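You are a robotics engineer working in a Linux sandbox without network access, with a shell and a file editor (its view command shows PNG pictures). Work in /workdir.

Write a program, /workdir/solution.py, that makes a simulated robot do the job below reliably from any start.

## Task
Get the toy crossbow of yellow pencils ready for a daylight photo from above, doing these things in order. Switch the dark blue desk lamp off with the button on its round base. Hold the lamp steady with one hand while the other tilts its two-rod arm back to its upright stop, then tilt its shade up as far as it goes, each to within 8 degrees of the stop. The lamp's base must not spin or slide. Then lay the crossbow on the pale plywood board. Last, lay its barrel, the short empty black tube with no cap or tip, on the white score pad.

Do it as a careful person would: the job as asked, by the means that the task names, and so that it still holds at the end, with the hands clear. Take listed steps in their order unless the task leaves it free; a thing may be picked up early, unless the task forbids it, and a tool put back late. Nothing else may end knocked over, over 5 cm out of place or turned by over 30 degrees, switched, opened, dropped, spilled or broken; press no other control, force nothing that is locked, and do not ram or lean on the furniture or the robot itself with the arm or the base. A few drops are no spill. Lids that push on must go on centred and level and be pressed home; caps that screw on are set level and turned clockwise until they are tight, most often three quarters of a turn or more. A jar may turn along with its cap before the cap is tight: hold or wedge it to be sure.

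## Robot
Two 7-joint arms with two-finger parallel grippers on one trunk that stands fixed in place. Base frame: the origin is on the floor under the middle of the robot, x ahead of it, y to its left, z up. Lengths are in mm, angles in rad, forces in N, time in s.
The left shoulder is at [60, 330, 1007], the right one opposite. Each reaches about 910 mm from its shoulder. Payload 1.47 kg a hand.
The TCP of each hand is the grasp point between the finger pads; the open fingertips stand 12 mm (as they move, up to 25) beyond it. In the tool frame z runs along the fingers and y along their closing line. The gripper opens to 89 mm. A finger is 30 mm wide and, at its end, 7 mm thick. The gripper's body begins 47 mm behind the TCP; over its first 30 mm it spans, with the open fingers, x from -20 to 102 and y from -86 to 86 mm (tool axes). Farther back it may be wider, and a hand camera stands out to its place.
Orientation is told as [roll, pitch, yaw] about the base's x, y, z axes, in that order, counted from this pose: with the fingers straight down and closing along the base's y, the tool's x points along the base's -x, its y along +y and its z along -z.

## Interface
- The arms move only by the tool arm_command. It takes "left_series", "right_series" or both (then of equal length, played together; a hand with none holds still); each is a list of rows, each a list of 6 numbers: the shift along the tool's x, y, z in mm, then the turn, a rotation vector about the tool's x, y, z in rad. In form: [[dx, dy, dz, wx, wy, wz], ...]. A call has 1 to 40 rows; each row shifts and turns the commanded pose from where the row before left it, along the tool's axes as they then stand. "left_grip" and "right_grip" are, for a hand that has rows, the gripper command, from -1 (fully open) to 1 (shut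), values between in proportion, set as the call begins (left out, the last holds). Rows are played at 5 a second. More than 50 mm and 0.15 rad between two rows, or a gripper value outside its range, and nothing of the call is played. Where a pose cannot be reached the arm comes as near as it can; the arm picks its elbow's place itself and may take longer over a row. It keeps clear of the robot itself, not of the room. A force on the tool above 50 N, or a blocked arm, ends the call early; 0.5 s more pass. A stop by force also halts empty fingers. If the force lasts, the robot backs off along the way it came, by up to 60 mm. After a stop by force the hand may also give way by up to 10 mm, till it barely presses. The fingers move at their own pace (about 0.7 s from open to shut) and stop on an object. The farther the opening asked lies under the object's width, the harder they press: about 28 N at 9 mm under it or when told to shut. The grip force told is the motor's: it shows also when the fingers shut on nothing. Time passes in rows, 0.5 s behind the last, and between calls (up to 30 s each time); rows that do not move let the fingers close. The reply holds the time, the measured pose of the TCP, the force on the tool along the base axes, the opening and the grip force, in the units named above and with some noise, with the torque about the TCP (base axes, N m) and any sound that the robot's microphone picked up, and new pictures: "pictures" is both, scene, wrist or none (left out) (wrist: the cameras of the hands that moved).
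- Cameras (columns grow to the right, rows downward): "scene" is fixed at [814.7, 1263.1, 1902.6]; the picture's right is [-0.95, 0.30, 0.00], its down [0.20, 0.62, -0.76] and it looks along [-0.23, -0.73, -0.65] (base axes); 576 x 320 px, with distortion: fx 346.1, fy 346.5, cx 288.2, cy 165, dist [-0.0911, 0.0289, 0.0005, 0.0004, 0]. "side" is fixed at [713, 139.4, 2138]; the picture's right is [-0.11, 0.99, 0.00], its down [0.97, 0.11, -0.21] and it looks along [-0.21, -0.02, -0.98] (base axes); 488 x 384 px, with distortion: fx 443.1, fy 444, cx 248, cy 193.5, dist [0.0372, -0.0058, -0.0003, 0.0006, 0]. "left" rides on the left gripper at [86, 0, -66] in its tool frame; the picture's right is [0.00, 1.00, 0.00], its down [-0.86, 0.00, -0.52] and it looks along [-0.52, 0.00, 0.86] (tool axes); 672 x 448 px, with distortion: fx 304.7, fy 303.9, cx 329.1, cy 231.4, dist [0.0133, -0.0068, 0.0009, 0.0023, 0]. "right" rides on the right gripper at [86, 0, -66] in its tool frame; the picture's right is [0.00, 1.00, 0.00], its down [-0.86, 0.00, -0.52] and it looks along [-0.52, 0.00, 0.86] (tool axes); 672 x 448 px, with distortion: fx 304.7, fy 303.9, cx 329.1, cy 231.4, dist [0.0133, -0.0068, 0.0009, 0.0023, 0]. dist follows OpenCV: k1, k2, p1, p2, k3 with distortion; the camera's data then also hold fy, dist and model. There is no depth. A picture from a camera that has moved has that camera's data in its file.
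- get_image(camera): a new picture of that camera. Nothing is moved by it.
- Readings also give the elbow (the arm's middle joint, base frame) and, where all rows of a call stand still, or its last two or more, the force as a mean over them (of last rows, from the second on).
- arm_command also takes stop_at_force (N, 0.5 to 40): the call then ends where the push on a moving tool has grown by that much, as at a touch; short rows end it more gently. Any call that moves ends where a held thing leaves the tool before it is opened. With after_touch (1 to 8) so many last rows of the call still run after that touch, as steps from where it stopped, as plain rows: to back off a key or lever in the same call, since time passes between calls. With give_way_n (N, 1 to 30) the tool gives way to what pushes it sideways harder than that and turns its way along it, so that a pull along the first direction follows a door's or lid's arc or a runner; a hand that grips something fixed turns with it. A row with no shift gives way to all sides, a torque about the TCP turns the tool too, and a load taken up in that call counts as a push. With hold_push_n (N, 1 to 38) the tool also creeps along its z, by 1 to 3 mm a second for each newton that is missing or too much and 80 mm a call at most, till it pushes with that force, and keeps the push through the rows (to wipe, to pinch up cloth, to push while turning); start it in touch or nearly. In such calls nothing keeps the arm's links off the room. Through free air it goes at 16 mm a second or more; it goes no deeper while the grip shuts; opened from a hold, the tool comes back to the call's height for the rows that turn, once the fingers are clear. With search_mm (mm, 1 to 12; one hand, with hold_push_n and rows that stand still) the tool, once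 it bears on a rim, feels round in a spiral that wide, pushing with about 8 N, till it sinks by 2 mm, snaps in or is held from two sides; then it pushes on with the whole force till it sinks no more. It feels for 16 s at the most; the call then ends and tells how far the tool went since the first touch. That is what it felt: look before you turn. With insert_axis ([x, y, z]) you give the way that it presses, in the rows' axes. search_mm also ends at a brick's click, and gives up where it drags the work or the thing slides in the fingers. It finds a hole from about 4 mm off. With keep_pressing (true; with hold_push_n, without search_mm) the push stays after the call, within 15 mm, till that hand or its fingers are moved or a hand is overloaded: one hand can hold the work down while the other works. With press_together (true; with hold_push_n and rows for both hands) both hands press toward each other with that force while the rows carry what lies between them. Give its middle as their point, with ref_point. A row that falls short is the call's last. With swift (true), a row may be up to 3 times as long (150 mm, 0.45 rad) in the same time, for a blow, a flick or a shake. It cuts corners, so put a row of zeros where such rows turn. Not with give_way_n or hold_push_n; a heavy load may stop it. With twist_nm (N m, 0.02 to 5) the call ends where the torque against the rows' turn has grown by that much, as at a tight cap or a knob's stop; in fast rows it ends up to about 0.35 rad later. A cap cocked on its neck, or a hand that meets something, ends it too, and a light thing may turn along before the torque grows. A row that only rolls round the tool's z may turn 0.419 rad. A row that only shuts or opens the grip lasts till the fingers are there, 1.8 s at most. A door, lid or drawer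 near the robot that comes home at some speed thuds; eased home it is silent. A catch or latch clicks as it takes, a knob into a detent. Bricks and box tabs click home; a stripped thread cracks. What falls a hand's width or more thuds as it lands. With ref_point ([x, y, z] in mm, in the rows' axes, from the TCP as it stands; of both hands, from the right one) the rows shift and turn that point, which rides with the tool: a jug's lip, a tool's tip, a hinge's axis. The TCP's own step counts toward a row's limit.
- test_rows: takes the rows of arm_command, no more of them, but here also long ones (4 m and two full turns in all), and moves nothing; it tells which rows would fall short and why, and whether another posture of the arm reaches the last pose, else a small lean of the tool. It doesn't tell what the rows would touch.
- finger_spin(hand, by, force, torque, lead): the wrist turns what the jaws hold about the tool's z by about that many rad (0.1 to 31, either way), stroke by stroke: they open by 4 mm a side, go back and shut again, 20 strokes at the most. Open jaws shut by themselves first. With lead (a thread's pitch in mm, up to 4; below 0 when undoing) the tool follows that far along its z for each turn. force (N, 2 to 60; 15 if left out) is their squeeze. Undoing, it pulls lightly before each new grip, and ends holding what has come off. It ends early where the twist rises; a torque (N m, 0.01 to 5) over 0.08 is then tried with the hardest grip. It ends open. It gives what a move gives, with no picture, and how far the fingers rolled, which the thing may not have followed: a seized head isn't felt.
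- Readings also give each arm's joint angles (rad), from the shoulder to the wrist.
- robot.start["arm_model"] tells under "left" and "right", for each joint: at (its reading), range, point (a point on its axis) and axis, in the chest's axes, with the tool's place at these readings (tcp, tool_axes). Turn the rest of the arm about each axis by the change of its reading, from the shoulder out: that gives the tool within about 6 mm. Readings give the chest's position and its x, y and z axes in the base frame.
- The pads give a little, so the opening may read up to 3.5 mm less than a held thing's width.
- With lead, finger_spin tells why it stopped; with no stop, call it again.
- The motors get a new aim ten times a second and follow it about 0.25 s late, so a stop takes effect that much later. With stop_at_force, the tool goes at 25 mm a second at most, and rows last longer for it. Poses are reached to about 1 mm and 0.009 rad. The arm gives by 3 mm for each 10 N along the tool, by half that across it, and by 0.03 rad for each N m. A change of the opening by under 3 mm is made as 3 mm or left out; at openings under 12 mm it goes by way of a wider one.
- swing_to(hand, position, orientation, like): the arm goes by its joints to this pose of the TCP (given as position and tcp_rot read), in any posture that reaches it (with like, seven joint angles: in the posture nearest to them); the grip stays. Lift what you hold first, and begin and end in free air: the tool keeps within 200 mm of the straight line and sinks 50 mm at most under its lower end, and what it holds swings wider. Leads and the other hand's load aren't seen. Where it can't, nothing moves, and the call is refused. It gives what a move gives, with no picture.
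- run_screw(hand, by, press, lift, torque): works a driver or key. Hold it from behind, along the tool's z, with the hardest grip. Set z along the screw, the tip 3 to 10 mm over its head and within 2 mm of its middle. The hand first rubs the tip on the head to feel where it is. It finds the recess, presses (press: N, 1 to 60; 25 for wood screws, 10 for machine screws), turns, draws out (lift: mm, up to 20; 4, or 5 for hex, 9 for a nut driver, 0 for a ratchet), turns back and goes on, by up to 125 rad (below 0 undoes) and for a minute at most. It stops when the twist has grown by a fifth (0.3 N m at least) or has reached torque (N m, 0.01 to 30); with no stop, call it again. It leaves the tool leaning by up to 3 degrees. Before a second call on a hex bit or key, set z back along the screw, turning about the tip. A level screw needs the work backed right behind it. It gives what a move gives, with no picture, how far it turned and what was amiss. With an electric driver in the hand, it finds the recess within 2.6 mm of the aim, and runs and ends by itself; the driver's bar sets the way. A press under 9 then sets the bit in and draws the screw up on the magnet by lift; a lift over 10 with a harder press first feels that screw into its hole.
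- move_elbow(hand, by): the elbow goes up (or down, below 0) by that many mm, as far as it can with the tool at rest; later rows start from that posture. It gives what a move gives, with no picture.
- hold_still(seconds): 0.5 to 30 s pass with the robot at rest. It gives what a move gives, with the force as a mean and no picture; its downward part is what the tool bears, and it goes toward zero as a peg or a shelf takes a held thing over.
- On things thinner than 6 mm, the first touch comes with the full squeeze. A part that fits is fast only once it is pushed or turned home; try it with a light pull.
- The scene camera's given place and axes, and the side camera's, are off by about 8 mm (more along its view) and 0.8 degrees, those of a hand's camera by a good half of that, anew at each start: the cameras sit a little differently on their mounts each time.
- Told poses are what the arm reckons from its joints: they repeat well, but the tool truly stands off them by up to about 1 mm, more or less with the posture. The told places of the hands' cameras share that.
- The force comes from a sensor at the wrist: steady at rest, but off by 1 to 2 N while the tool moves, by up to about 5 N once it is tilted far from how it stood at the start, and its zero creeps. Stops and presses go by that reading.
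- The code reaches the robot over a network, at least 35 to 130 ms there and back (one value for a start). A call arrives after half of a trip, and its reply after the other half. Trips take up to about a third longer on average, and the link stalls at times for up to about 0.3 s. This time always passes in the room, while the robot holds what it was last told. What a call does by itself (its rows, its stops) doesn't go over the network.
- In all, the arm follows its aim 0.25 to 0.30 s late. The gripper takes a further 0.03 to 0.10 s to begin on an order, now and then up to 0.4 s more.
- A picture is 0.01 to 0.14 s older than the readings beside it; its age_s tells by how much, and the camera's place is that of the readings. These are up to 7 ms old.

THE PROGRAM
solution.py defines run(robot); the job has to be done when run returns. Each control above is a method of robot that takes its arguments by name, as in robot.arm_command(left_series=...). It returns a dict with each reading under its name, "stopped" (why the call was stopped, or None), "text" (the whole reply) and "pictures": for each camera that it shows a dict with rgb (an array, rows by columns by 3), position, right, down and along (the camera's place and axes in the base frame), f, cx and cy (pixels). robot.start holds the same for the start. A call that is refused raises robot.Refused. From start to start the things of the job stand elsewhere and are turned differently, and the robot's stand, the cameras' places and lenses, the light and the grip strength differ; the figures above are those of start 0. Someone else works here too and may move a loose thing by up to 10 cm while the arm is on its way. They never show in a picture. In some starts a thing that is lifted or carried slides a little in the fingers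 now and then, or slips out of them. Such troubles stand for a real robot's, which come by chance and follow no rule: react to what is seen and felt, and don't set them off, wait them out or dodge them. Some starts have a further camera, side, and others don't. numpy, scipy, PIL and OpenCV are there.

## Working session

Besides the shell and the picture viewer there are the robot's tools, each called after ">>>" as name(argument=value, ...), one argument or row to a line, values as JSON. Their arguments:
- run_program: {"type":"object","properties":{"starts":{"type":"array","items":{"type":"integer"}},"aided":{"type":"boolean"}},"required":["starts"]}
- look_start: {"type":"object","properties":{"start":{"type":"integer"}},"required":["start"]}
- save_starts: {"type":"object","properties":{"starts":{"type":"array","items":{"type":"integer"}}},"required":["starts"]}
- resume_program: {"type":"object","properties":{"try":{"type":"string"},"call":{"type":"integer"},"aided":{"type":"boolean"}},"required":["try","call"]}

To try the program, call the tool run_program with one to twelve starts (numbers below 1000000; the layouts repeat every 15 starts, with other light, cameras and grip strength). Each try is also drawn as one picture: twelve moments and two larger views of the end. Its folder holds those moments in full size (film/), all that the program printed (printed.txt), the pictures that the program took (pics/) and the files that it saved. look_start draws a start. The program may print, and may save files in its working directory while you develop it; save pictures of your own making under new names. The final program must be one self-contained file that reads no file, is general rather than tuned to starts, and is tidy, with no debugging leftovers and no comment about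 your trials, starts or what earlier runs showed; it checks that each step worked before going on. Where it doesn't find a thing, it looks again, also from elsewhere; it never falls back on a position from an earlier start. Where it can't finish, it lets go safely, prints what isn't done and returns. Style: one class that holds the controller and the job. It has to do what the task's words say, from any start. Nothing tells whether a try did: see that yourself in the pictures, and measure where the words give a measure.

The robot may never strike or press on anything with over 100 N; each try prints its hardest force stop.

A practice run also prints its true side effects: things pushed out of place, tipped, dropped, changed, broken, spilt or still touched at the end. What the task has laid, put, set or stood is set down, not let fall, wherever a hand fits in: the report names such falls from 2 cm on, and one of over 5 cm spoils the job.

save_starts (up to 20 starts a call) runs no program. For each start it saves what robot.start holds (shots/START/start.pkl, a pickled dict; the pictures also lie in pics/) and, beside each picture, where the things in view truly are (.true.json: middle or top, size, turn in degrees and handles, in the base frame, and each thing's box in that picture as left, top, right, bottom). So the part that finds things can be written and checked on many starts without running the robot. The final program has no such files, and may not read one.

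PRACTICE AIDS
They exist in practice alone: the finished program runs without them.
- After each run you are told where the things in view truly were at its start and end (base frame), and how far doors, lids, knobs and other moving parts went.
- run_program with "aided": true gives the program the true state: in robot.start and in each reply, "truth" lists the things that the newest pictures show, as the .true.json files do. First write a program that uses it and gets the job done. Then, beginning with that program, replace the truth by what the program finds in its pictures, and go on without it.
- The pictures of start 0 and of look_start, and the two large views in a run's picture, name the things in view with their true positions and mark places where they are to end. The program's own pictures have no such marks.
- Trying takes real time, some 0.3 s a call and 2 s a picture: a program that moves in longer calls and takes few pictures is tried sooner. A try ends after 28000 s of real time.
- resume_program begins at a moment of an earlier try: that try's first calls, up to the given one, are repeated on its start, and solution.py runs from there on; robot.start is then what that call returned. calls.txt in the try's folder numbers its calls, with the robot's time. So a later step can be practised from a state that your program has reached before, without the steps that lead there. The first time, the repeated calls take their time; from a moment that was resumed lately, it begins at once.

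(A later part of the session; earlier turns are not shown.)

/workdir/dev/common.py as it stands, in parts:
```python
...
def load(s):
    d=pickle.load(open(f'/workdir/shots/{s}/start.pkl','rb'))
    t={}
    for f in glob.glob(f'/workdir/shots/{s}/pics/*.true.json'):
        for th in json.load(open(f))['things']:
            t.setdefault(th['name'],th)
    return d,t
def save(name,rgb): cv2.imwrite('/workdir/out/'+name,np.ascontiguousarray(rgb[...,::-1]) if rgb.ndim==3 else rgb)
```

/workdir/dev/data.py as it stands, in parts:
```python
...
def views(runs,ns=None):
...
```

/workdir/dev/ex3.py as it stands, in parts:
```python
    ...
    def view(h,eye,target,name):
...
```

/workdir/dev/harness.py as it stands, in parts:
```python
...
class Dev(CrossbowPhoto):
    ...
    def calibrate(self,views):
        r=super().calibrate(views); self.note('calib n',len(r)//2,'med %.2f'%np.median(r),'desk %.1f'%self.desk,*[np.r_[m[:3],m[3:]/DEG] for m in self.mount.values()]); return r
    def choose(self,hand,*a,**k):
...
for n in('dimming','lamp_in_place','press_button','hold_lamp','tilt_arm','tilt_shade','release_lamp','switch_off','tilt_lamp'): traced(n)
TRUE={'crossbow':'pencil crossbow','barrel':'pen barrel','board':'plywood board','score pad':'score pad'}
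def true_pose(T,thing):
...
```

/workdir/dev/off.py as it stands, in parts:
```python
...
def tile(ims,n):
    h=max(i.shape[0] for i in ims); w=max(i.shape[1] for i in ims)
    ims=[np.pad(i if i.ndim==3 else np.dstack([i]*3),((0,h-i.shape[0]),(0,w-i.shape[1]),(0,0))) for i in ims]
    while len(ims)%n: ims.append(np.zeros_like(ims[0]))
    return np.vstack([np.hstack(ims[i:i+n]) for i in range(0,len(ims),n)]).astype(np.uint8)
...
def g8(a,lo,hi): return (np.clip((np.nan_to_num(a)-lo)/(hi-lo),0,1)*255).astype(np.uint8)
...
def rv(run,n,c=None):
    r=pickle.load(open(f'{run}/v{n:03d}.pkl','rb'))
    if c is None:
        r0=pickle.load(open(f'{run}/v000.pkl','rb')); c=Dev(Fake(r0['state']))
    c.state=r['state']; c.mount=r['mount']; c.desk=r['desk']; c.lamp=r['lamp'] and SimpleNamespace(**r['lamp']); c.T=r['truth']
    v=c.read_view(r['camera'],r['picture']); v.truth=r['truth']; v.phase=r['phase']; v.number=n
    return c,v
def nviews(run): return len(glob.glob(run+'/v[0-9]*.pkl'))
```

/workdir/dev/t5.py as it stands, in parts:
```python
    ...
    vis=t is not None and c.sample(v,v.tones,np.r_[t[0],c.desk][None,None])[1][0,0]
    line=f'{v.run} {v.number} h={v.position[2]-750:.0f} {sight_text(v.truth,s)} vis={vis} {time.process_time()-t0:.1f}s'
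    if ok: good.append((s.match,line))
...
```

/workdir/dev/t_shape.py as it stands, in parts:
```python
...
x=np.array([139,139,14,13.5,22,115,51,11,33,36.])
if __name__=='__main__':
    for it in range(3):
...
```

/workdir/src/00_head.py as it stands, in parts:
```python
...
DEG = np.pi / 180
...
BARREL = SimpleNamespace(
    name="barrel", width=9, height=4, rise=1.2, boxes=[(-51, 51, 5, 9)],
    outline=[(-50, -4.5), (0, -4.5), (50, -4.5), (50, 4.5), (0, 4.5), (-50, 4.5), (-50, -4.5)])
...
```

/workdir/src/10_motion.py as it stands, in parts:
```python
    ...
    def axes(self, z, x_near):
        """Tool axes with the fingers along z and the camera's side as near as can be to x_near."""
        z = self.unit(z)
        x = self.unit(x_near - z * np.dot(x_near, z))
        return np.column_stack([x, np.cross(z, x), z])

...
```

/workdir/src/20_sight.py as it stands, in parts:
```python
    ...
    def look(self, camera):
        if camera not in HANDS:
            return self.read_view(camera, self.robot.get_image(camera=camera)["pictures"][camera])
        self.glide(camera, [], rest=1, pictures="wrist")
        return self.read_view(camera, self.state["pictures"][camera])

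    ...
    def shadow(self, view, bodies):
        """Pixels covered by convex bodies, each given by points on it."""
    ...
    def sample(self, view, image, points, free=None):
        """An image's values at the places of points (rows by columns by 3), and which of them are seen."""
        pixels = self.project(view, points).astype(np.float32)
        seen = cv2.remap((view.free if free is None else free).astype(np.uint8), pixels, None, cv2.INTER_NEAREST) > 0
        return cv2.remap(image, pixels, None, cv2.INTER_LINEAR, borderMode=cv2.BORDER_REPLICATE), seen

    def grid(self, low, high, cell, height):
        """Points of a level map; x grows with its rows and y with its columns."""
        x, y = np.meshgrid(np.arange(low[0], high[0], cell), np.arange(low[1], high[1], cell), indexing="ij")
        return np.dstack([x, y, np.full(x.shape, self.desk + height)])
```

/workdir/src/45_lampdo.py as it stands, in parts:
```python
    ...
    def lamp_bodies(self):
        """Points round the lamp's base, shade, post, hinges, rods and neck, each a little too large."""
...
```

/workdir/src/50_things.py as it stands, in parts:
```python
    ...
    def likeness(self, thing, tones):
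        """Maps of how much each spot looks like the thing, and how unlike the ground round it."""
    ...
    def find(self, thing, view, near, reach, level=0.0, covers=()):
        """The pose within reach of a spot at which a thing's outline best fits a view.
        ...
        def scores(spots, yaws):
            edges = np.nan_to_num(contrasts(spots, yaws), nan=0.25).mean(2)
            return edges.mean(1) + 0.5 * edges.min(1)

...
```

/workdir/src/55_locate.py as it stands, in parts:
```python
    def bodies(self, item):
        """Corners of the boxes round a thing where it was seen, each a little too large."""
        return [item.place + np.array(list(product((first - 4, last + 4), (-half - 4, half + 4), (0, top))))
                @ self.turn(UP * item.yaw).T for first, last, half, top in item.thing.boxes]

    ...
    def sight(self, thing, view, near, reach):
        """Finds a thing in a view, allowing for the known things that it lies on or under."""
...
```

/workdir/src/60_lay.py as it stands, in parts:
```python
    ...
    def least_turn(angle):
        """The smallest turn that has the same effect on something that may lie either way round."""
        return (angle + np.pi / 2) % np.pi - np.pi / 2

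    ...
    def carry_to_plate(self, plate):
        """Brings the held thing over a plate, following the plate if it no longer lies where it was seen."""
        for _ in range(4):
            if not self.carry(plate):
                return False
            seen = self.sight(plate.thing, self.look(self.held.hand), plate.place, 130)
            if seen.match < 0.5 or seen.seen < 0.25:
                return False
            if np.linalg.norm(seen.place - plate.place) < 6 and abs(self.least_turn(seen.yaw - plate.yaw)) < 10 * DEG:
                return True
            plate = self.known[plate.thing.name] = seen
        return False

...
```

View /workdir/out/t7.png

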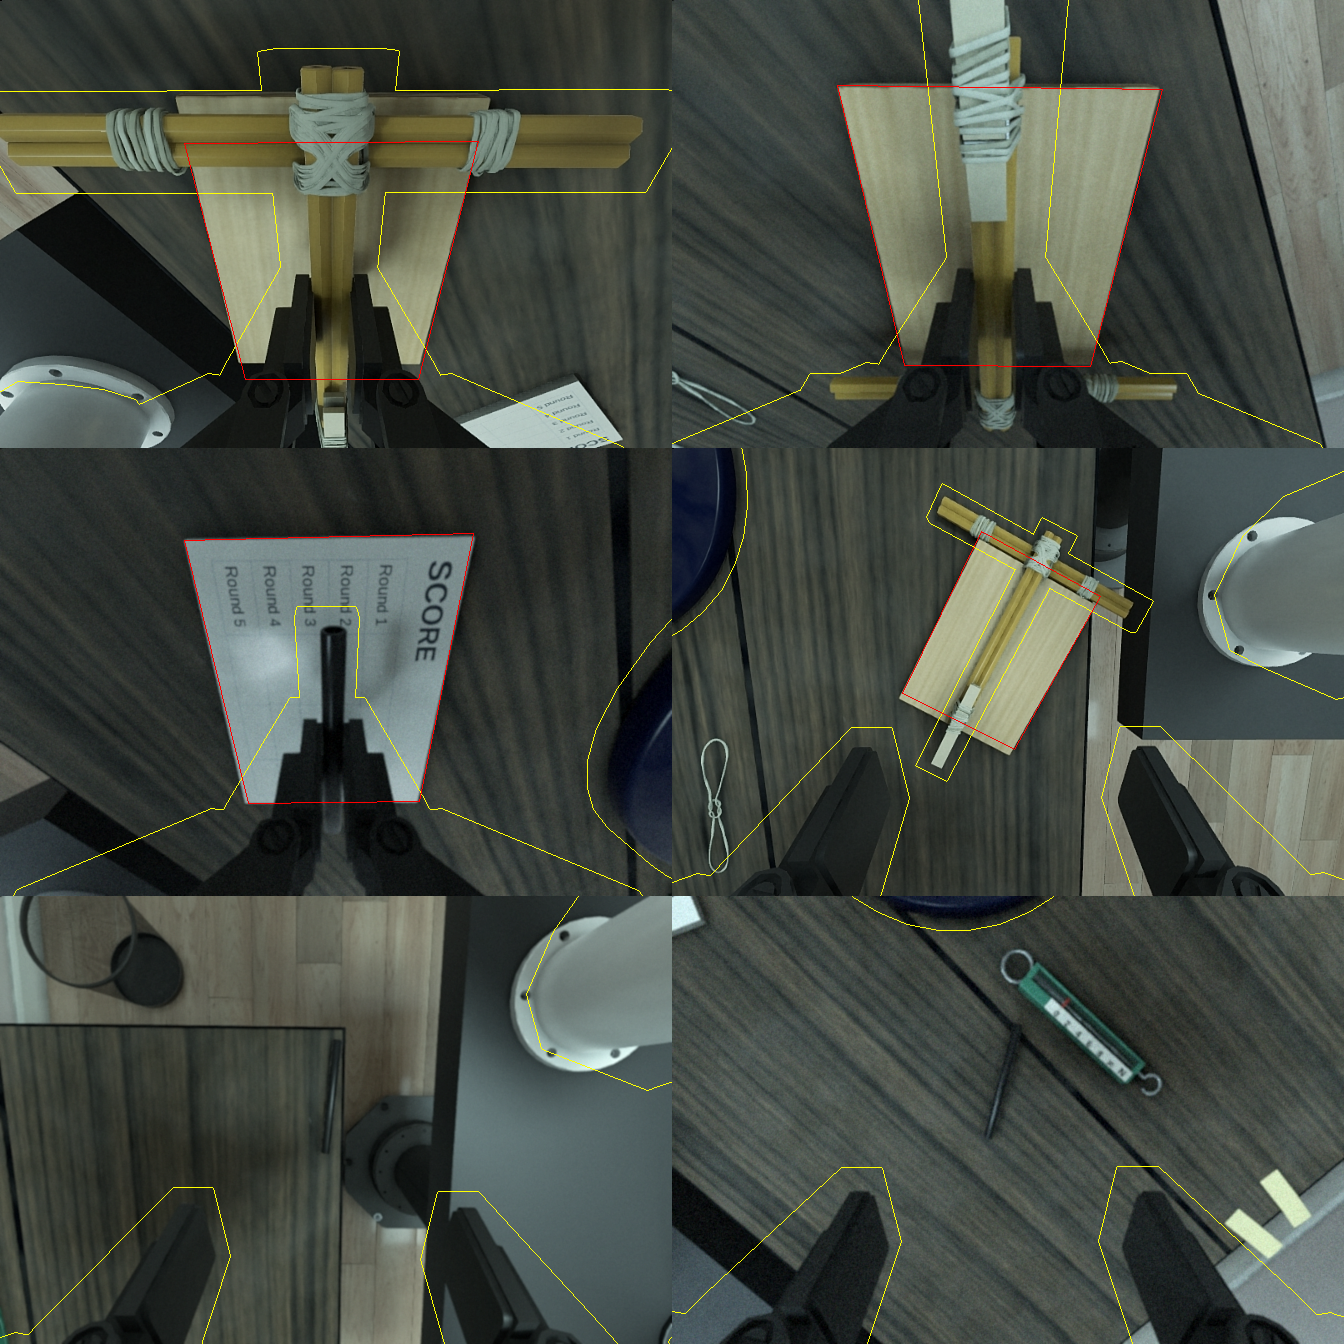

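```bash
cd /workdir && python3 - <<'E'
def sub(f,a,b):
    s=open(f).read(); assert s.count(a)==1,(f,a,s.count(a)); open(f,'w').write(s.replace(a,b))
sub('src/50_things.py','return edges.mean(1) + 0.5 * edges.min(1)','return edges.mean(1) + 0.5 * edges.min(1) * (thing is BARREL)')
sub('src/60_lay.py','''            seen = self.sight(plate.thing, self.look(self.held.hand), plate.place, 130)
            if seen.match < 0.5 or seen.seen < 0.25:
                return False
            if np.linalg.norm(seen.place - plate.place) < 6 and abs(self.least_turn(seen.yaw - plate.yaw)) < 10 * DEG:
                return True
            plate = self.known[plate.thing.name] = seen
''','''            view = self.look(self.held.hand)
            there = self.sight(plate.thing, view, plate.place, 4)
            if there.match > 0.6 and there.seen > 0.25 and abs(self.least_turn(there.yaw - plate.yaw)) < 10 * DEG:
                return True
            plate = self.sight(plate.thing, view, plate.place, 130)
            if plate.match < 0.5 or plate.seen < 0.2:
                return False
            self.known[plate.thing.name] = plate
''')
E
cat > dev/mkbar.py <<'E'
# patches of tones round true barrels and round strong false candidates
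from data import *
import sys
out=[]
for run in sys.argv[1:]:
  for c,v in views([run]):
    if v.position[2]-750>470 or v.axes[2,2]>-0.6: continue
    if v.phase=='lay':
        last=pickle.load(open(f'/workdir/runs/{run}/v{nviews("/workdir/runs/"+run)-1:03d}.pkl','rb'))
    t=v.truth.get('pen barrel')
    near=np.r_[v.position[:2]]; reach=min(450,1.3*(v.position[2]-750))
    def patch(p,lv,cov=()):
        g=c.grid(p-110,p+110,1.5,lv+4).swapaxes(0,1)
        to,seen=c.sample(v,v.tones,g,v.free&~c.shadow(v,[*c.lamp_bodies(),*cov])); return to.astype(np.float16),seen,c.sample(v,v.rgb,g)[0]
    cov=[]
    if t:
        lv=t['foot_top_z'][0]-750; p=np.array(t['centre'][:2]); it=SimpleNamespace(thing=BARREL,place=np.r_[p,750+lv],yaw=t['yaw']*DEG); cov=c.bodies(it)
        if lv<10:
            s=c.find(BARREL,v,p,8,lv)
            if s.seen>0.95 and s.match>0.1: out.append(dict(ok=True,name=f'{v.run} {v.number}',h=v.position[2]-750,yaw=s.yaw,p=s.place,patch=patch(s.place[:2],lv),m=s.match))
    for k in range(3):
        s=c.find(BARREL,v,near,reach,0,cov)
        if s.seen>0.9 and s.match>0.25 and (t is None or np.linalg.norm(s.place[:2]-p)>30): out.append(dict(ok=False,name=f'{v.run} {v.number}',h=v.position[2]-750,yaw=s.yaw,p=s.place,patch=patch(s.place[:2],0),m=s.match))
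        cov=cov+c.bodies(s)
  pickle.dump(out,open(f'/workdir/out/bar_{run}.pkl','wb')); print(run,len(out),sum(o['ok'] for o in out)); out=[]
E
cd dev && (OMP_NUM_THREADS=1 python3 mkbar.py 007_start1 007_start2 007_start5 007_start8 008_start4 009_start0 009_start10 & OMP_NUM_THREADS=1 python3 mkbar.py 009_start3 009_start6; wait)
```

```text
009_start3 80 11
009_start6 53 9
007_start1 16 3
007_start2 18 4
007_start5 12 4
007_start8 8 3
008_start4 14 4
009_start0 31 11
009_start10 35 10
```

```bash
cd /workdir/dev && cat > t8.py <<'E'
from data import *
import sys
D=[o for f in sorted(glob.glob('/workdir/out/bar_*.pkl')) for o in pickle.load(open(f,'rb'))]
D=[o for o in D if min(np.hypot(o['p'][0]-60,o['p'][1]-y) for y in(-330,330))<840]
c,_=rv('/workdir/runs/009_start0',0); R=c.ramp
def evaluate(like,steps=(2,4.3,7.9),inner=3,wmin=0.5,show=0):
    corners=np.array([complex(*k) for k in BARREL.outline])[:,None,None]; e=np.diff(corners,axis=0)
    pts,inw=corners[:-1]+e*np.linspace(.15,.85,6)[:,None],1j*e/np.abs(e); st=np.array(steps)
    S=np.array([pts+inw*np.minimum(st,inner),pts-inw*st]).reshape(2,1,-1)/1.5
    G=np.array(list(product(np.arange(-3,3.1,.75),np.arange(-3,3.1,.75),np.arange(-4,4.1,1)*DEG))); res=[]
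    for o in D:
        to,seen,rgb=o['patch']; to=to.astype(np.float32)*seen[...,None]
        maps=[np.where(seen,m,np.float32(np.nan)).astype(np.float32) for m in like(to)]
        P=((110/1.5*(1+1j)+G[:,0]+1j*G[:,1])[:,None]+np.exp(1j*(o['yaw']+G[:,2]))[:,None]*S).astype(np.complex64)
        a,b=(cv2.remap(m,p[...,None].view(np.float32),None,cv2.INTER_LINEAR) for m,p in zip(maps,P))
        E=np.nan_to_num(a-b,nan=.25).reshape(len(G),6,-1).mean(2); k=(E.mean(1)+.5*E.min(1)).argmax()
        res.append(((1-wmin)*E[k].mean()+wmin*E[k].min(),o,maps,E[k]))
    g=sorted([r for r in res if r[1]['ok']],key=lambda r:r[0]); b=sorted([r for r in res if not r[1]['ok']],key=lambda r:-r[0])
    print('true',np.array([r[0] for r in g[:8]]),'med %.2f'%g[len(g)//2][0],' false',np.array([r[0] for r in b[:8]]))
    if show:
        ims=[]
        for m,o,maps,E in g[:show]+b[:show]:
            to,seen,rgb=o['patch']; to=to.astype(np.float32)
            im=np.hstack([np.clip(rgb*2.0,0,255).astype(np.uint8),np.dstack([g8(to[...,1],-.15,.25)]*3),np.dstack([g8(maps[0],0,1),g8(maps[1],0,1),g8(maps[1],0,1)])])
            cv2.putText(im,f"{o['name'][2:]} h{o['h']:.0f} {m:.2f} {np.round(E,1)}",(2,12),0,0.4,(0,255,0) if o['ok'] else (255,255,0)); ims.append(im)
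        save('t8.png',tile(ims,3))
if __name__=='__main__': evaluate(lambda t:c.likeness(BARREL,t),show=12)
E
python3 t8.py
```

```text
true [0.39 0.44 0.44 0.51 0.52 0.61 0.62 0.64] med 0.77  false [0.54 0.5  0.47 0.47 0.47 0.46 0.45 0.45]
```

View /workdir/out/t8.png

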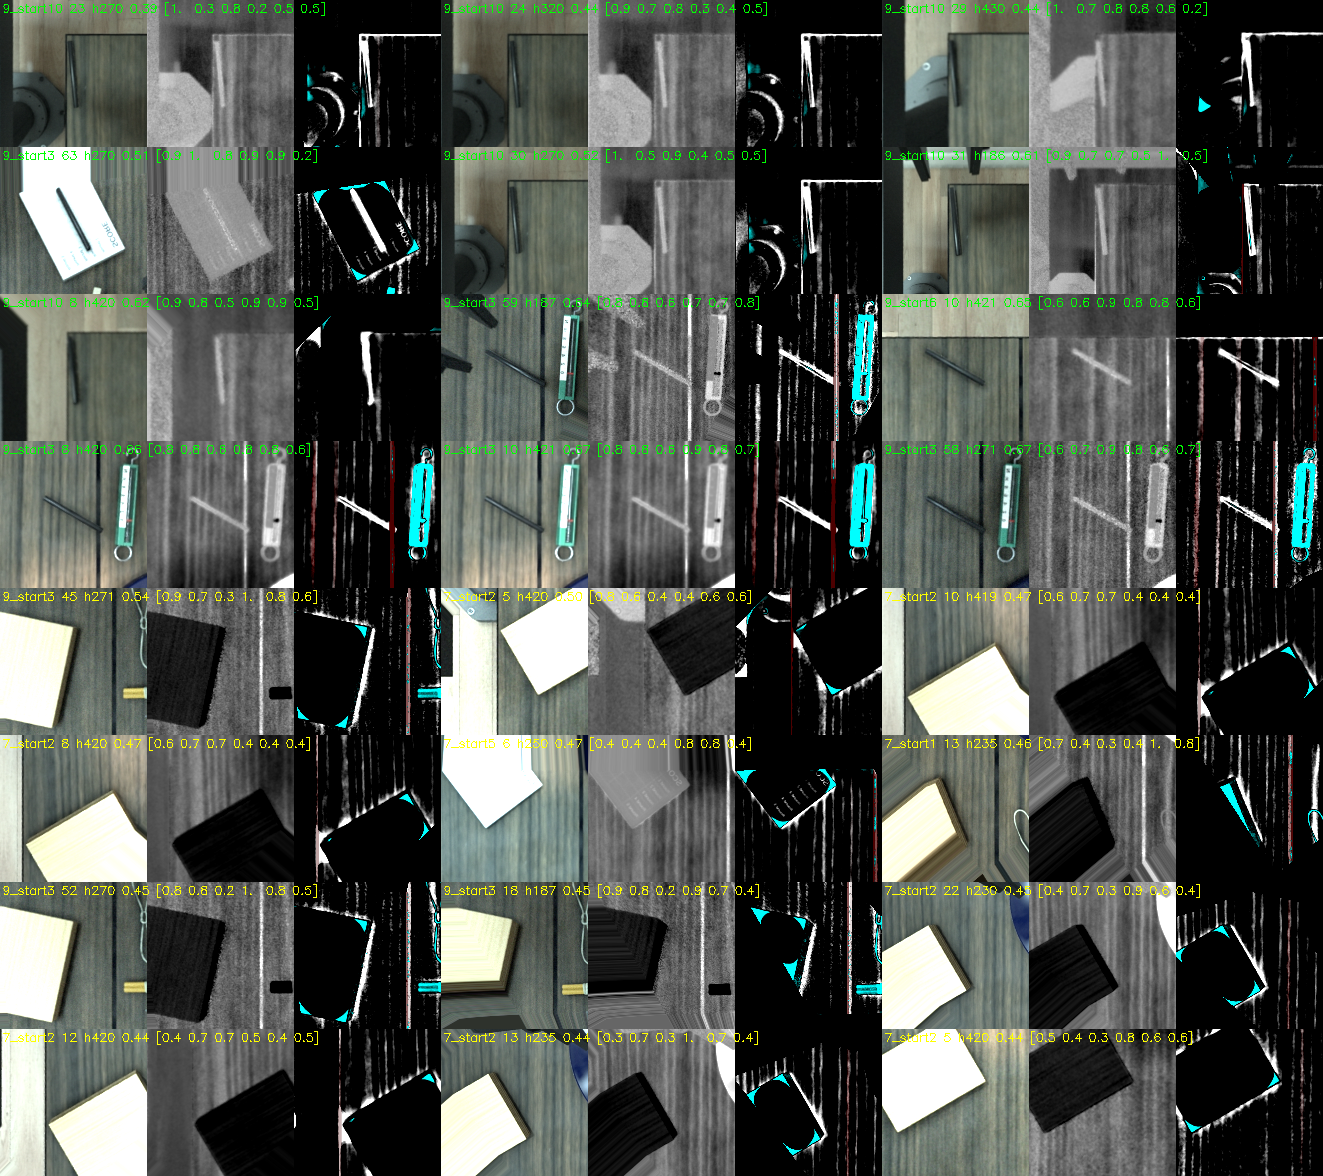

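```bash
cd /workdir/dev && cat > t9.py <<'E'
from t8 import *
def mk(k=3,lo=.12,hi=.5,b0=.02,b1=.07,blur=1.0,size=27,rel=0.0,bright=(0.3,0.6),seam=100):
    def like(t):
        light,blue,red=np.moveaxis(t,-1,0)
        layers=np.dstack([k*blue-light,light,red,])
        ground=cv2.medianBlur(np.clip(layers*50+128,0,255).astype(np.uint8),size)/np.float32(50)-2.56
        black,l,r=np.moveaxis(layers-ground,-1,0)
        gb=(ground[...,0]+ground[...,1])/k
        b=cv2.GaussianBlur(np.ascontiguousarray(blue),(0,0),blur)-rel*np.clip(gb,-0.02,0.02)
        col=np.maximum(R(np.abs(r),.1,.2),R(blue,.35,.5))
        own=R(black,lo,hi)*R(b,b0,b1)*(1-col)
        seams=cv2.dilate(cv2.morphologyEx(own,cv2.MORPH_OPEN,np.ones((seam,1)),borderValue=0),np.ones((3,3)))
        return np.maximum(own-.7*seams,0),np.max([own-seams,col,R(l,*bright)],0)
    return like
if __name__=='__main__':
  for kw in [dict(),dict(b0=0,b1=.06),dict(b0=.03,b1=.08),dict(k=5),dict(k=5,lo=.2,hi=.6),dict(k=8,lo=.3,hi=.8),dict(rel=1),dict(k=5,lo=.2,hi=.6,rel=1),dict(k=5,lo=.15,hi=.45,rel=1),dict(blur=.5),dict(bright=(.5,.8)),dict(size=19),dict(size=41)]:
    print(kw,end=' '); evaluate(mk(**kw))
  for kw in [dict(steps=(3,5,8)),dict(steps=(2,3.5,5.5)),dict(inner=4.5),dict(wmin=.3)]:
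    print(kw,end=' '); evaluate(mk(k=5,lo=.2,hi=.6),**kw)
E
python3 t9.py
```

```text
{} true [0.46 0.51 0.54 0.58 0.59 0.62 0.62 0.65] med 0.81  false [0.39 0.39 0.39 0.38 0.38 0.37 0.36 0.36]
{'b0': 0, 'b1': 0.06} true [0.45 0.51 0.51 0.58 0.6  0.6  0.63 0.65] med 0.80  false [0.41 0.41 0.41 0.4  0.4  0.4  0.39 0.39]
{'b0': 0.03, 'b1': 0.08} true [0.46 0.51 0.55 0.56 0.6  0.6  0.64 0.64] med 0.80  false [0.39 0.39 0.38 0.36 0.35 0.34 0.34 0.34]
{'k': 5} true [0.49 0.59 0.6  0.62 0.64 0.67 0.67 0.72] med 0.84  false [0.45 0.45 0.44 0.44 0.44 0.44 0.43 0.42]
{'k': 5, 'lo': 0.2, 'hi': 0.6} true [0.5  0.51 0.6  0.61 0.63 0.64 0.67 0.67] med 0.87  false [0.42 0.41 0.4  0.4  0.4  0.4  0.4  0.39]
{'k': 8, 'lo': 0.3, 'hi': 0.8} true [0.46 0.6  0.61 0.62 0.62 0.64 0.68 0.69] med 0.89  false [0.43 0.42 0.42 0.41 0.41 0.4  0.4  0.4 ]
{'rel': 1} true [0.4  0.51 0.53 0.6  0.61 0.61 0.61 0.62] med 0.79  false [0.5  0.45 0.45 0.43 0.42 0.42 0.42 0.41]
{'k': 5, 'lo': 0.2, 'hi': 0.6, 'rel': 1} true [0.5  0.5  0.62 0.62 0.63 0.64 0.65 0.66] med 0.85  false [0.48 0.48 0.48 0.47 0.45 0.44 0.44 0.43]
{'k': 5, 'lo': 0.15, 'hi': 0.45, 'rel': 1} true [0.49 0.61 0.62 0.64 0.64 0.66 0.68 0.69] med 0.86  false [0.54 0.53 0.52 0.51 0.5  0.49 0.49 0.49]
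{'blur': 0.5} true [0.45 0.51 0.53 0.57 0.6  0.6  0.61 0.65] med 0.80  false [0.4  0.39 0.39 0.39 0.39 0.38 0.37 0.37]
{'bright': (0.5, 0.8)} true [0.5  0.55 0.56 0.58 0.59 0.62 0.65 0.66] med 0.81  false [0.41 0.4  0.39 0.39 0.39 0.39 0.38 0.38]
{'size': 19} true [0.39 0.49 0.51 0.52 0.53 0.54 0.55 0.55] med 0.78  false [0.36 0.36 0.36 0.35 0.35 0.35 0.35 0.35]
{'size': 41} true [0.5  0.6  0.61 0.63 0.63 0.66 0.67 0.7 ] med 0.81  false [0.41 0.41 0.4  0.4  0.39 0.39 0.39 0.39]
{'steps': (3, 5, 8)} true [0.55 0.55 0.64 0.64 0.64 0.67 0.7  0.71] med 0.91  false [0.46 0.45 0.45 0.44 0.44 0.43 0.42 0.42]
{'steps': (2, 3.5, 5.5)} true [0.5  0.51 0.58 0.59 0.6  0.64 0.68 0.68] med 0.85  false [0.41 0.41 0.4  0.4  0.4  0.39 0.39 0.39]
{'inner': 4.5} true [0.52 0.55 0.57 0.63 0.63 0.64 0.67 0.68] med 0.86  false [0.48 0.46 0.45 0.44 0.44 0.44 0.42 0.42]
{'wmin': 0.3} true [0.59 0.62 0.67 0.67 0.69 0.7  0.71 0.73] med 0.89  false [0.47 0.46 0.46 0.46 0.46 0.45 0.44 0.44]
```

```bash
cd /workdir/dev && cat > t10.py <<'E'
from t9 import *
for kw in [dict(k=6,lo=.25,hi=.65,size=41,bright=(.5,.8)),dict(k=6,lo=.25,hi=.65,size=41,bright=(.5,.8),b0=.03,b1=.08),dict(k=6,lo=.3,hi=.7,size=41,bright=(.5,.8),b0=.025,b1=.075),dict(k=6,lo=.3,hi=.7,size=55,bright=(.5,.8),b0=.025,b1=.075)]:
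    print(kw,end=' '); evaluate(mk(**kw))
evaluate(mk(k=6,lo=.25,hi=.65,size=41,bright=(.5,.8),b0=.025,b1=.075),show=9)
E
python3 t10.py
```

```text
{'k': 6, 'lo': 0.25, 'hi': 0.65, 'size': 41, 'bright': (0.5, 0.8)} true [0.52 0.61 0.61 0.63 0.64 0.67 0.69 0.74] med 0.86  false [0.48 0.48 0.46 0.45 0.45 0.45 0.45 0.44]
{'k': 6, 'lo': 0.25, 'hi': 0.65, 'size': 41, 'bright': (0.5, 0.8), 'b0': 0.03, 'b1': 0.08} true [0.52 0.57 0.62 0.63 0.64 0.67 0.67 0.74] med 0.86  false [0.53 0.43 0.42 0.4  0.4  0.39 0.38 0.38]
{'k': 6, 'lo': 0.3, 'hi': 0.7, 'size': 41, 'bright': (0.5, 0.8), 'b0': 0.025, 'b1': 0.075} true [0.53 0.59 0.61 0.62 0.64 0.67 0.69 0.74] med 0.87  false [0.51 0.41 0.41 0.41 0.41 0.41 0.4  0.39]
{'k': 6, 'lo': 0.3, 'hi': 0.7, 'size': 55, 'bright': (0.5, 0.8), 'b0': 0.025, 'b1': 0.075} true [0.53 0.59 0.62 0.64 0.66 0.67 0.69 0.74] med 0.88  false [0.5  0.43 0.43 0.41 0.4  0.39 0.39 0.38]
true [0.52 0.59 0.61 0.63 0.64 0.67 0.68 0.74] med 0.86  false [0.49 0.43 0.43 0.43 0.42 0.42 0.41 0.41]
```

View /workdir/out/t8.png

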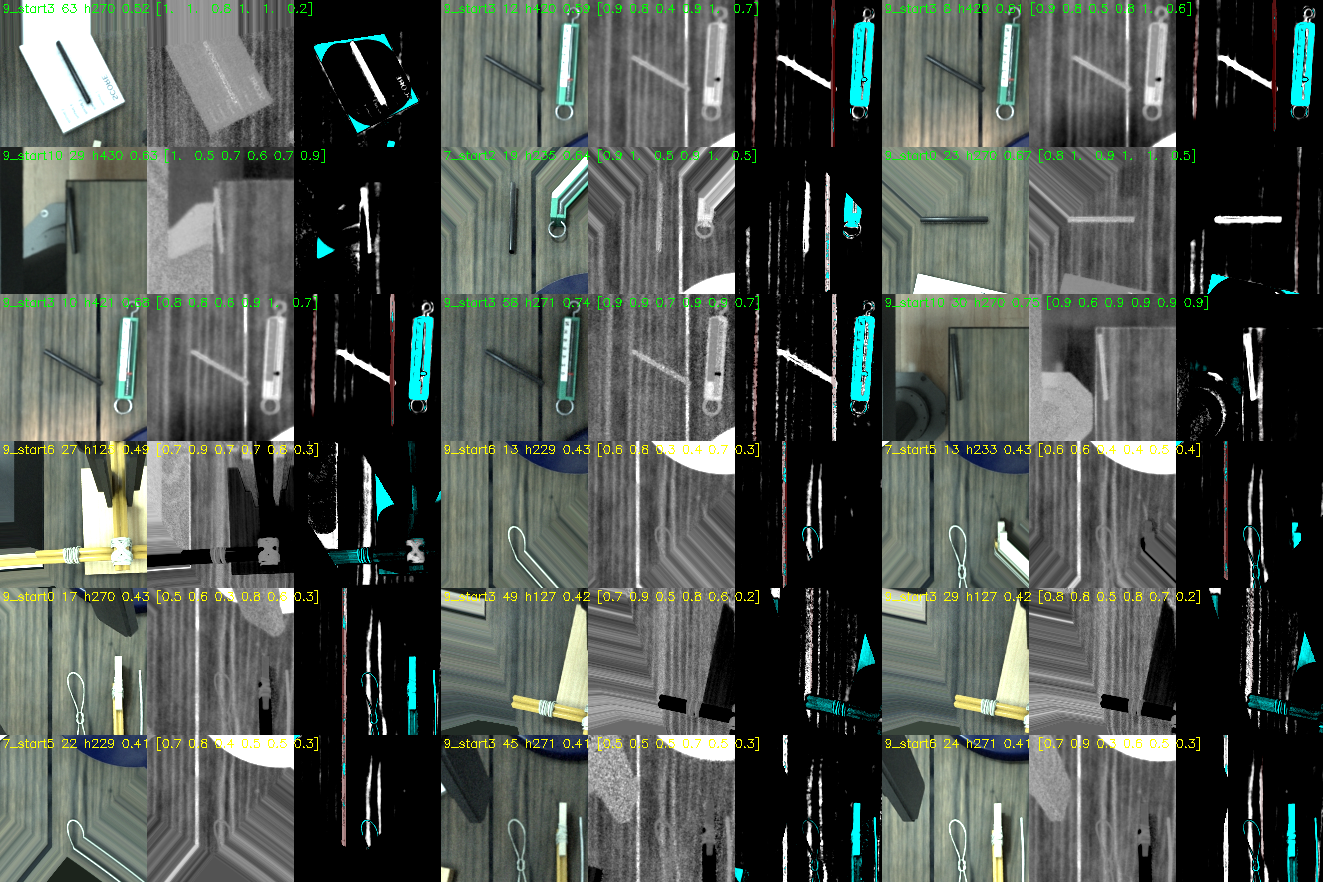

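```bash
cd /workdir && ls && wc -l src/* && cat build.sh && cat src/00_head.py src/50_things.py
```

```text
__pycache__
build.sh
dev
out
pics
runs
shots
solution.py
src
start0
   96 src/00_head.py
  306 src/10_motion.py
  124 src/20_sight.py
   33 src/25_calib.py
   88 src/30_lampsight.py
   53 src/35_survey.py
   63 src/40_lamp.py
  175 src/45_lampdo.py
   77 src/50_things.py
   64 src/55_locate.py
  140 src/60_lay.py
   27 src/70_job.py
    4 src/90_run.py
 1250 total
#!/bin/bash
cd /workdir
if [ -z "$1" ]; then cat src/*.py > solution.py; else cat src/[0-8]*.py dev/harness.py dev/$1.py > solution.py; fi
python3 -m py_compile solution.py
"""Readies a toy crossbow for a daylight photo: lamp off and tilted away, crossbow and barrel laid out.

Lengths are in mm, angles in rad and forces in N; places are in the robot's base frame.
"""
from functools import partial
from itertools import combinations, product
from types import SimpleNamespace

import cv2
import numpy as np
from scipy import ndimage
from scipy.optimize import least_squares, minimize
from scipy.spatial.distance import cdist
from scipy.spatial.transform import Rotation

HANDS = ("left", "right")
UP = np.array([0.0, 0.0, 1.0])
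FINGERS_DOWN = np.diag([-1.0, 1.0, -1.0])
DEG = np.pi / 180

# Balls that cover an arm stretched upright: link, place from the shoulder, radius.
ARM_BALLS = np.array([
    (0, 0, 0, -200, 70), (0, 0, 0, -100, 70), (1, 0, 0, 0, 85), (2, 0, -75, 30, 62), (2, 0, -65, 125, 60),
    (2, 0, 0, 170, 68), (3, 15, 0, 240, 68), (3, 52, 0, 293, 92), (4, 10, 0, 370, 88), (4, -25, 0, 440, 62),
    (5, -25, 0, 505, 62), (5, -25, 0, 570, 80), (5, -25, 0, 635, 86), (6, -90, 0, 640, 58),
    (6, -101, 0, 690, 50), (6, -101, 0, 732, 46)], float)
MAST_BALLS = np.array([(-100, 0, z, 50) for z in range(780, 1480, 60)] + [(-70, 0, 1540, 130)], float)
PARKED = np.array([-1.35, -0.5, 0.0, 1.9, 0.0, 1.7, 0.0])
FULL_OPENING = 88.8
# Corners of a finger as its own camera sees it: half its width, outward from its pad, back from its tip.
FINGER_PIECES = ([(19, -4, 4), (19, 10, 4), (19, -4, -60), (19, 20, -40), (19, 24, -60)],
                 [(19, -4, -48), (19, 24, -44), (19, 56, -62), (19, 60, -100), (19, -30, -100)])
DESK_HEIGHT = 750.0
WORK_AREA = np.array([(180.0, -900.0), (950.0, 900.0)])
CAMERA_PLACE = np.array([86.0, 0.0, -66.0])
CAMERA_AXES = Rotation.from_matrix([[0, -0.8553, -0.518], [1, 0, 0], [0, -0.518, 0.8553]]).as_matrix()

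# The lamp, in its own axes: forward (to the shade), sideways, up, from the middle of its foot.
BASE_RADIUS, BASE_RIM, BASE_TOP = 139.0, 14.0, 26.0
BUTTON = np.array([-10.0, 70.0, 33.0])
HOLD_SPOT = np.array([115.0, 0.0, 20.0])
ARM_PIVOT = np.array([-60.0, 0.0, 210.0])
ARM_LENGTH, ROD_OFFSET = 257.7, 22.0
ARM_STOP = -6.9 * DEG      # lean of the rods from the vertical at their upright stop
SHADE_STOP = 11.6 * DEG    # bend of the neck from the rods with the shade fully up
SHADE_REACH, SHADE_RADIUS, SHADE_FACE = 115.0, 51.0, 22.0
# Radius and height of the rings that shape the base, the button from its top and the shade from its face.
BASE_RINGS = np.array([(136.5, 0), (138, BASE_RIM), (90, BASE_TOP)])
BUTTON_RINGS = np.array([(14, -7), (14, -4), (10, 0)])
SHADE_RINGS = np.array([(47, 0), (47, 9), (30, 33)])
HOLD_FORCE = 26.0

# Loose things, in their own axes from the spot that is gripped or laid on. The outline runs anticlockwise and is
# seen at the given height; width is that of the bar or plate; boxes (from, to, half width, top) enclose the thing;
# rise is how high above its underside the fingertips take it.
CROSSBOW = SimpleNamespace(
    name="crossbow", width=15, height=8, rise=2.5, boxes=[(-122, 86, 10, 22), (58, 76, 89, 10)],
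    outline=[(-40, -7.5), (59.5, -7.5), (59.5, -87.5), (74.5, -87.5), (74.5, 0), (74.5, 87.5), (59.5, 87.5),
             (59.5, 7.5), (-40, 7.5)])
BARREL = SimpleNamespace(
    name="barrel", width=9, height=4, rise=1.2, boxes=[(-51, 51, 5, 9)],
    outline=[(-50, -4.5), (0, -4.5), (50, -4.5), (50, 4.5), (0, 4.5), (-50, 4.5), (-50, -4.5)])
BOARD = SimpleNamespace(
    name="board", width=110, height=12, boxes=[(-75, 75, 55, 12)],
    outline=[(-75, -55), (75, -55), (75, 55), (-75, 55), (-75, -55)])
PAD = SimpleNamespace(
    name="score pad", width=105, height=6, boxes=[(-74, 74, 52.5, 6)],
    outline=[(-74, -52.5), (74, -52.5), (74, 52.5), (-74, 52.5), (-74, -52.5)])
PLATES = (BOARD, PAD)
CARRY_HEIGHT = 36.0
GRIP_PLAY = 20.0
MAP_CELL = 1.5


class Unfinished(Exception):
    """A step of the job could not be done."""


class CrossbowPhoto:
    """Controller for both arms, and the job itself."""

    def __init__(self, robot):
        self.robot = robot
        self.state = robot.start
        self.random = np.random.default_rng(0)
        self.chains = {hand: self.read_chain(hand) for hand in HANDS}
        self.aim = {hand: self.pose(hand) for hand in HANDS}
        self.mount = {hand: np.zeros(6) for hand in HANDS}
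        self.desk = DESK_HEIGHT
        self.lamp = None
        self.lamp_doubt = 0.0
        self.hold = None
        self.held = None
        self.overviews = []
        self.known = {}


    # ------------------------------------------------------------------ loose things: finding

    @staticmethod
    def ramp(values, low, high):
        return np.clip((values - low) / (high - low), 0, 1)

    def likeness(self, thing, tones):
        """Maps of how much each spot looks like the thing, and how unlike the ground round it."""
        light, blue, red = np.moveaxis(tones, -1, 0)
        if thing is BARREL:
            layers = np.dstack([3 * blue - light, light, red])
            ground = cv2.medianBlur(np.clip(layers * 50 + 128, 0, 255).astype(np.uint8), 27) / np.float32(50) - 2.56
            black, light, red = np.moveaxis(layers - ground, -1, 0)
            coloured = np.maximum(self.ramp(np.abs(red), 0.1, 0.2), self.ramp(blue, 0.35, 0.5))
            own = self.ramp(black, 0.12, 0.5) * (1 - coloured)
            seams = cv2.dilate(cv2.morphologyEx(own, cv2.MORPH_OPEN, np.ones((100, 1)), borderValue=0), np.ones((3, 3)))
            return np.maximum(own - 0.7 * seams, 0), np.max([own - seams, coloured, self.ramp(light, 0.3, 0.6)], 0)
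        if thing is CROSSBOW:
            own = self.ramp(-blue, 0.17, 0.37) * self.ramp(light, -0.2, 0.1)
        elif thing is BOARD:
            own = self.ramp(light, 0.25, 0.55) * self.ramp(-blue, 0.0, 0.06)
        else:
            own = self.ramp(light, 0.4, 0.7) * self.ramp(blue, -0.06, 0.0)
        return own, own

    @staticmethod
    def stencil(thing):
        """Pairs of points just inside and just outside each edge of a thing's outline, as complex numbers."""
        corners = np.array([complex(*corner) for corner in thing.outline])[:, None, None]
        edges = np.diff(corners, axis=0)
        points, inward = corners[:-1] + edges * np.linspace(0.15, 0.85, 6)[:, None], 1j * edges / np.abs(edges)
        steps = np.array([2, 4 + thing.width / 30, 7 + thing.width / 10])
        return np.array([points + inward * np.minimum(steps, thing.width / 3), points - inward * steps]).reshape(2, len(edges), -1)

    def find(self, thing, view, near, reach, level=0.0, covers=()):
        """The pose within reach of a spot at which a thing's outline best fits a view.

        level is the height of what it lies on, and covers are bodies that may hide it. The result tells how well
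        the visible edges fit (match, up to 1) and what share of the outline is visible (seen).
        """
        stencil, low = (self.stencil(thing) / MAP_CELL).astype(np.complex64), np.array(near[:2]) - reach - 130
        grid = self.grid(low, low + 2 * (reach + 130), MAP_CELL, level + thing.height).swapaxes(0, 1)
        tones, seen = self.sample(view, view.tones, grid, view.free & ~self.shadow(view, [*self.lamp_bodies(), *covers]))
        maps = [np.where(seen, layer, np.float32(np.nan)) for layer in self.likeness(thing, tones * seen[..., None])]

        def contrasts(spots, yaws):
            points = (spots[:, None] + np.exp(1j * yaws)[:, None] * stencil.reshape(2, 1, -1)).astype(np.complex64)
            inside, outside = (cv2.remap(layer, side[..., None].view(np.float32), None, cv2.INTER_LINEAR, borderValue=np.nan)
                               for layer, side in zip(maps, points))
            return (inside - outside).reshape(len(spots), *stencil.shape[1:])

        def scores(spots, yaws):
            edges = np.nan_to_num(contrasts(spots, yaws), nan=0.25).mean(2)
            return edges.mean(1) + 0.5 * edges.min(1) * (thing is BARREL)

        stride = max(2, thing.width // 25)
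        likely = cv2.blur(np.nan_to_num(maps[0]), (int(thing.width / MAP_CELL) | 1,) * 2)
        likely = np.where((np.linalg.norm(grid[..., :2] - near[:2], axis=2) < reach) & (grid[..., 0] > WORK_AREA[0, 0]), likely + 1e-3, 0)
        rows, columns = np.unravel_index(np.argsort(-likely[::stride, ::stride], None)[:2000], likely[::stride, ::stride].shape)
        spots = (stride * (columns + 1j * rows))[likely[stride * rows, stride * columns] > 0].astype(np.complex64)
        turns = np.arange(0, 360 if thing is CROSSBOW else 180, 5) * DEG
        table = np.array([scores(spots, np.array([yaw], np.float32)) for yaw in turns])
        best = np.argsort(-table.max(0))[:40]
        spots, yaws = spots[best], turns[table.argmax(0)[best]]
        steps = np.array(list(product((0, -1, 1), repeat=3)))
        for size in (2, 1, 0.5, 0.25):
            spots = spots[:, None] + size * (steps[:, 0] + 1j * steps[:, 1])
            yaws = yaws[:, None] + size * steps[:, 2] / np.abs(stencil).max()
            table = scores(spots.ravel(), yaws.ravel()).reshape(spots.shape)
            spots, yaws = (values[np.arange(len(table)), table.argmax(1)] for values in (spots, yaws))
        best = table.max(1).argmax()
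        edges = np.ma.masked_invalid(contrasts(spots[[best]], yaws[[best]])[0])
        fits = edges.mean(1)[edges.count(1) > edges.shape[1] / 3].filled(0)
        place = np.r_[low + MAP_CELL * np.array([spots[best].real, spots[best].imag]), self.desk + level]
        return SimpleNamespace(thing=thing, place=place, yaw=yaws[best], seen=edges.count() / edges.size,
                               match=(fits.mean() + fits.min()) / 2 if len(fits) > 1 else 0.0)
```

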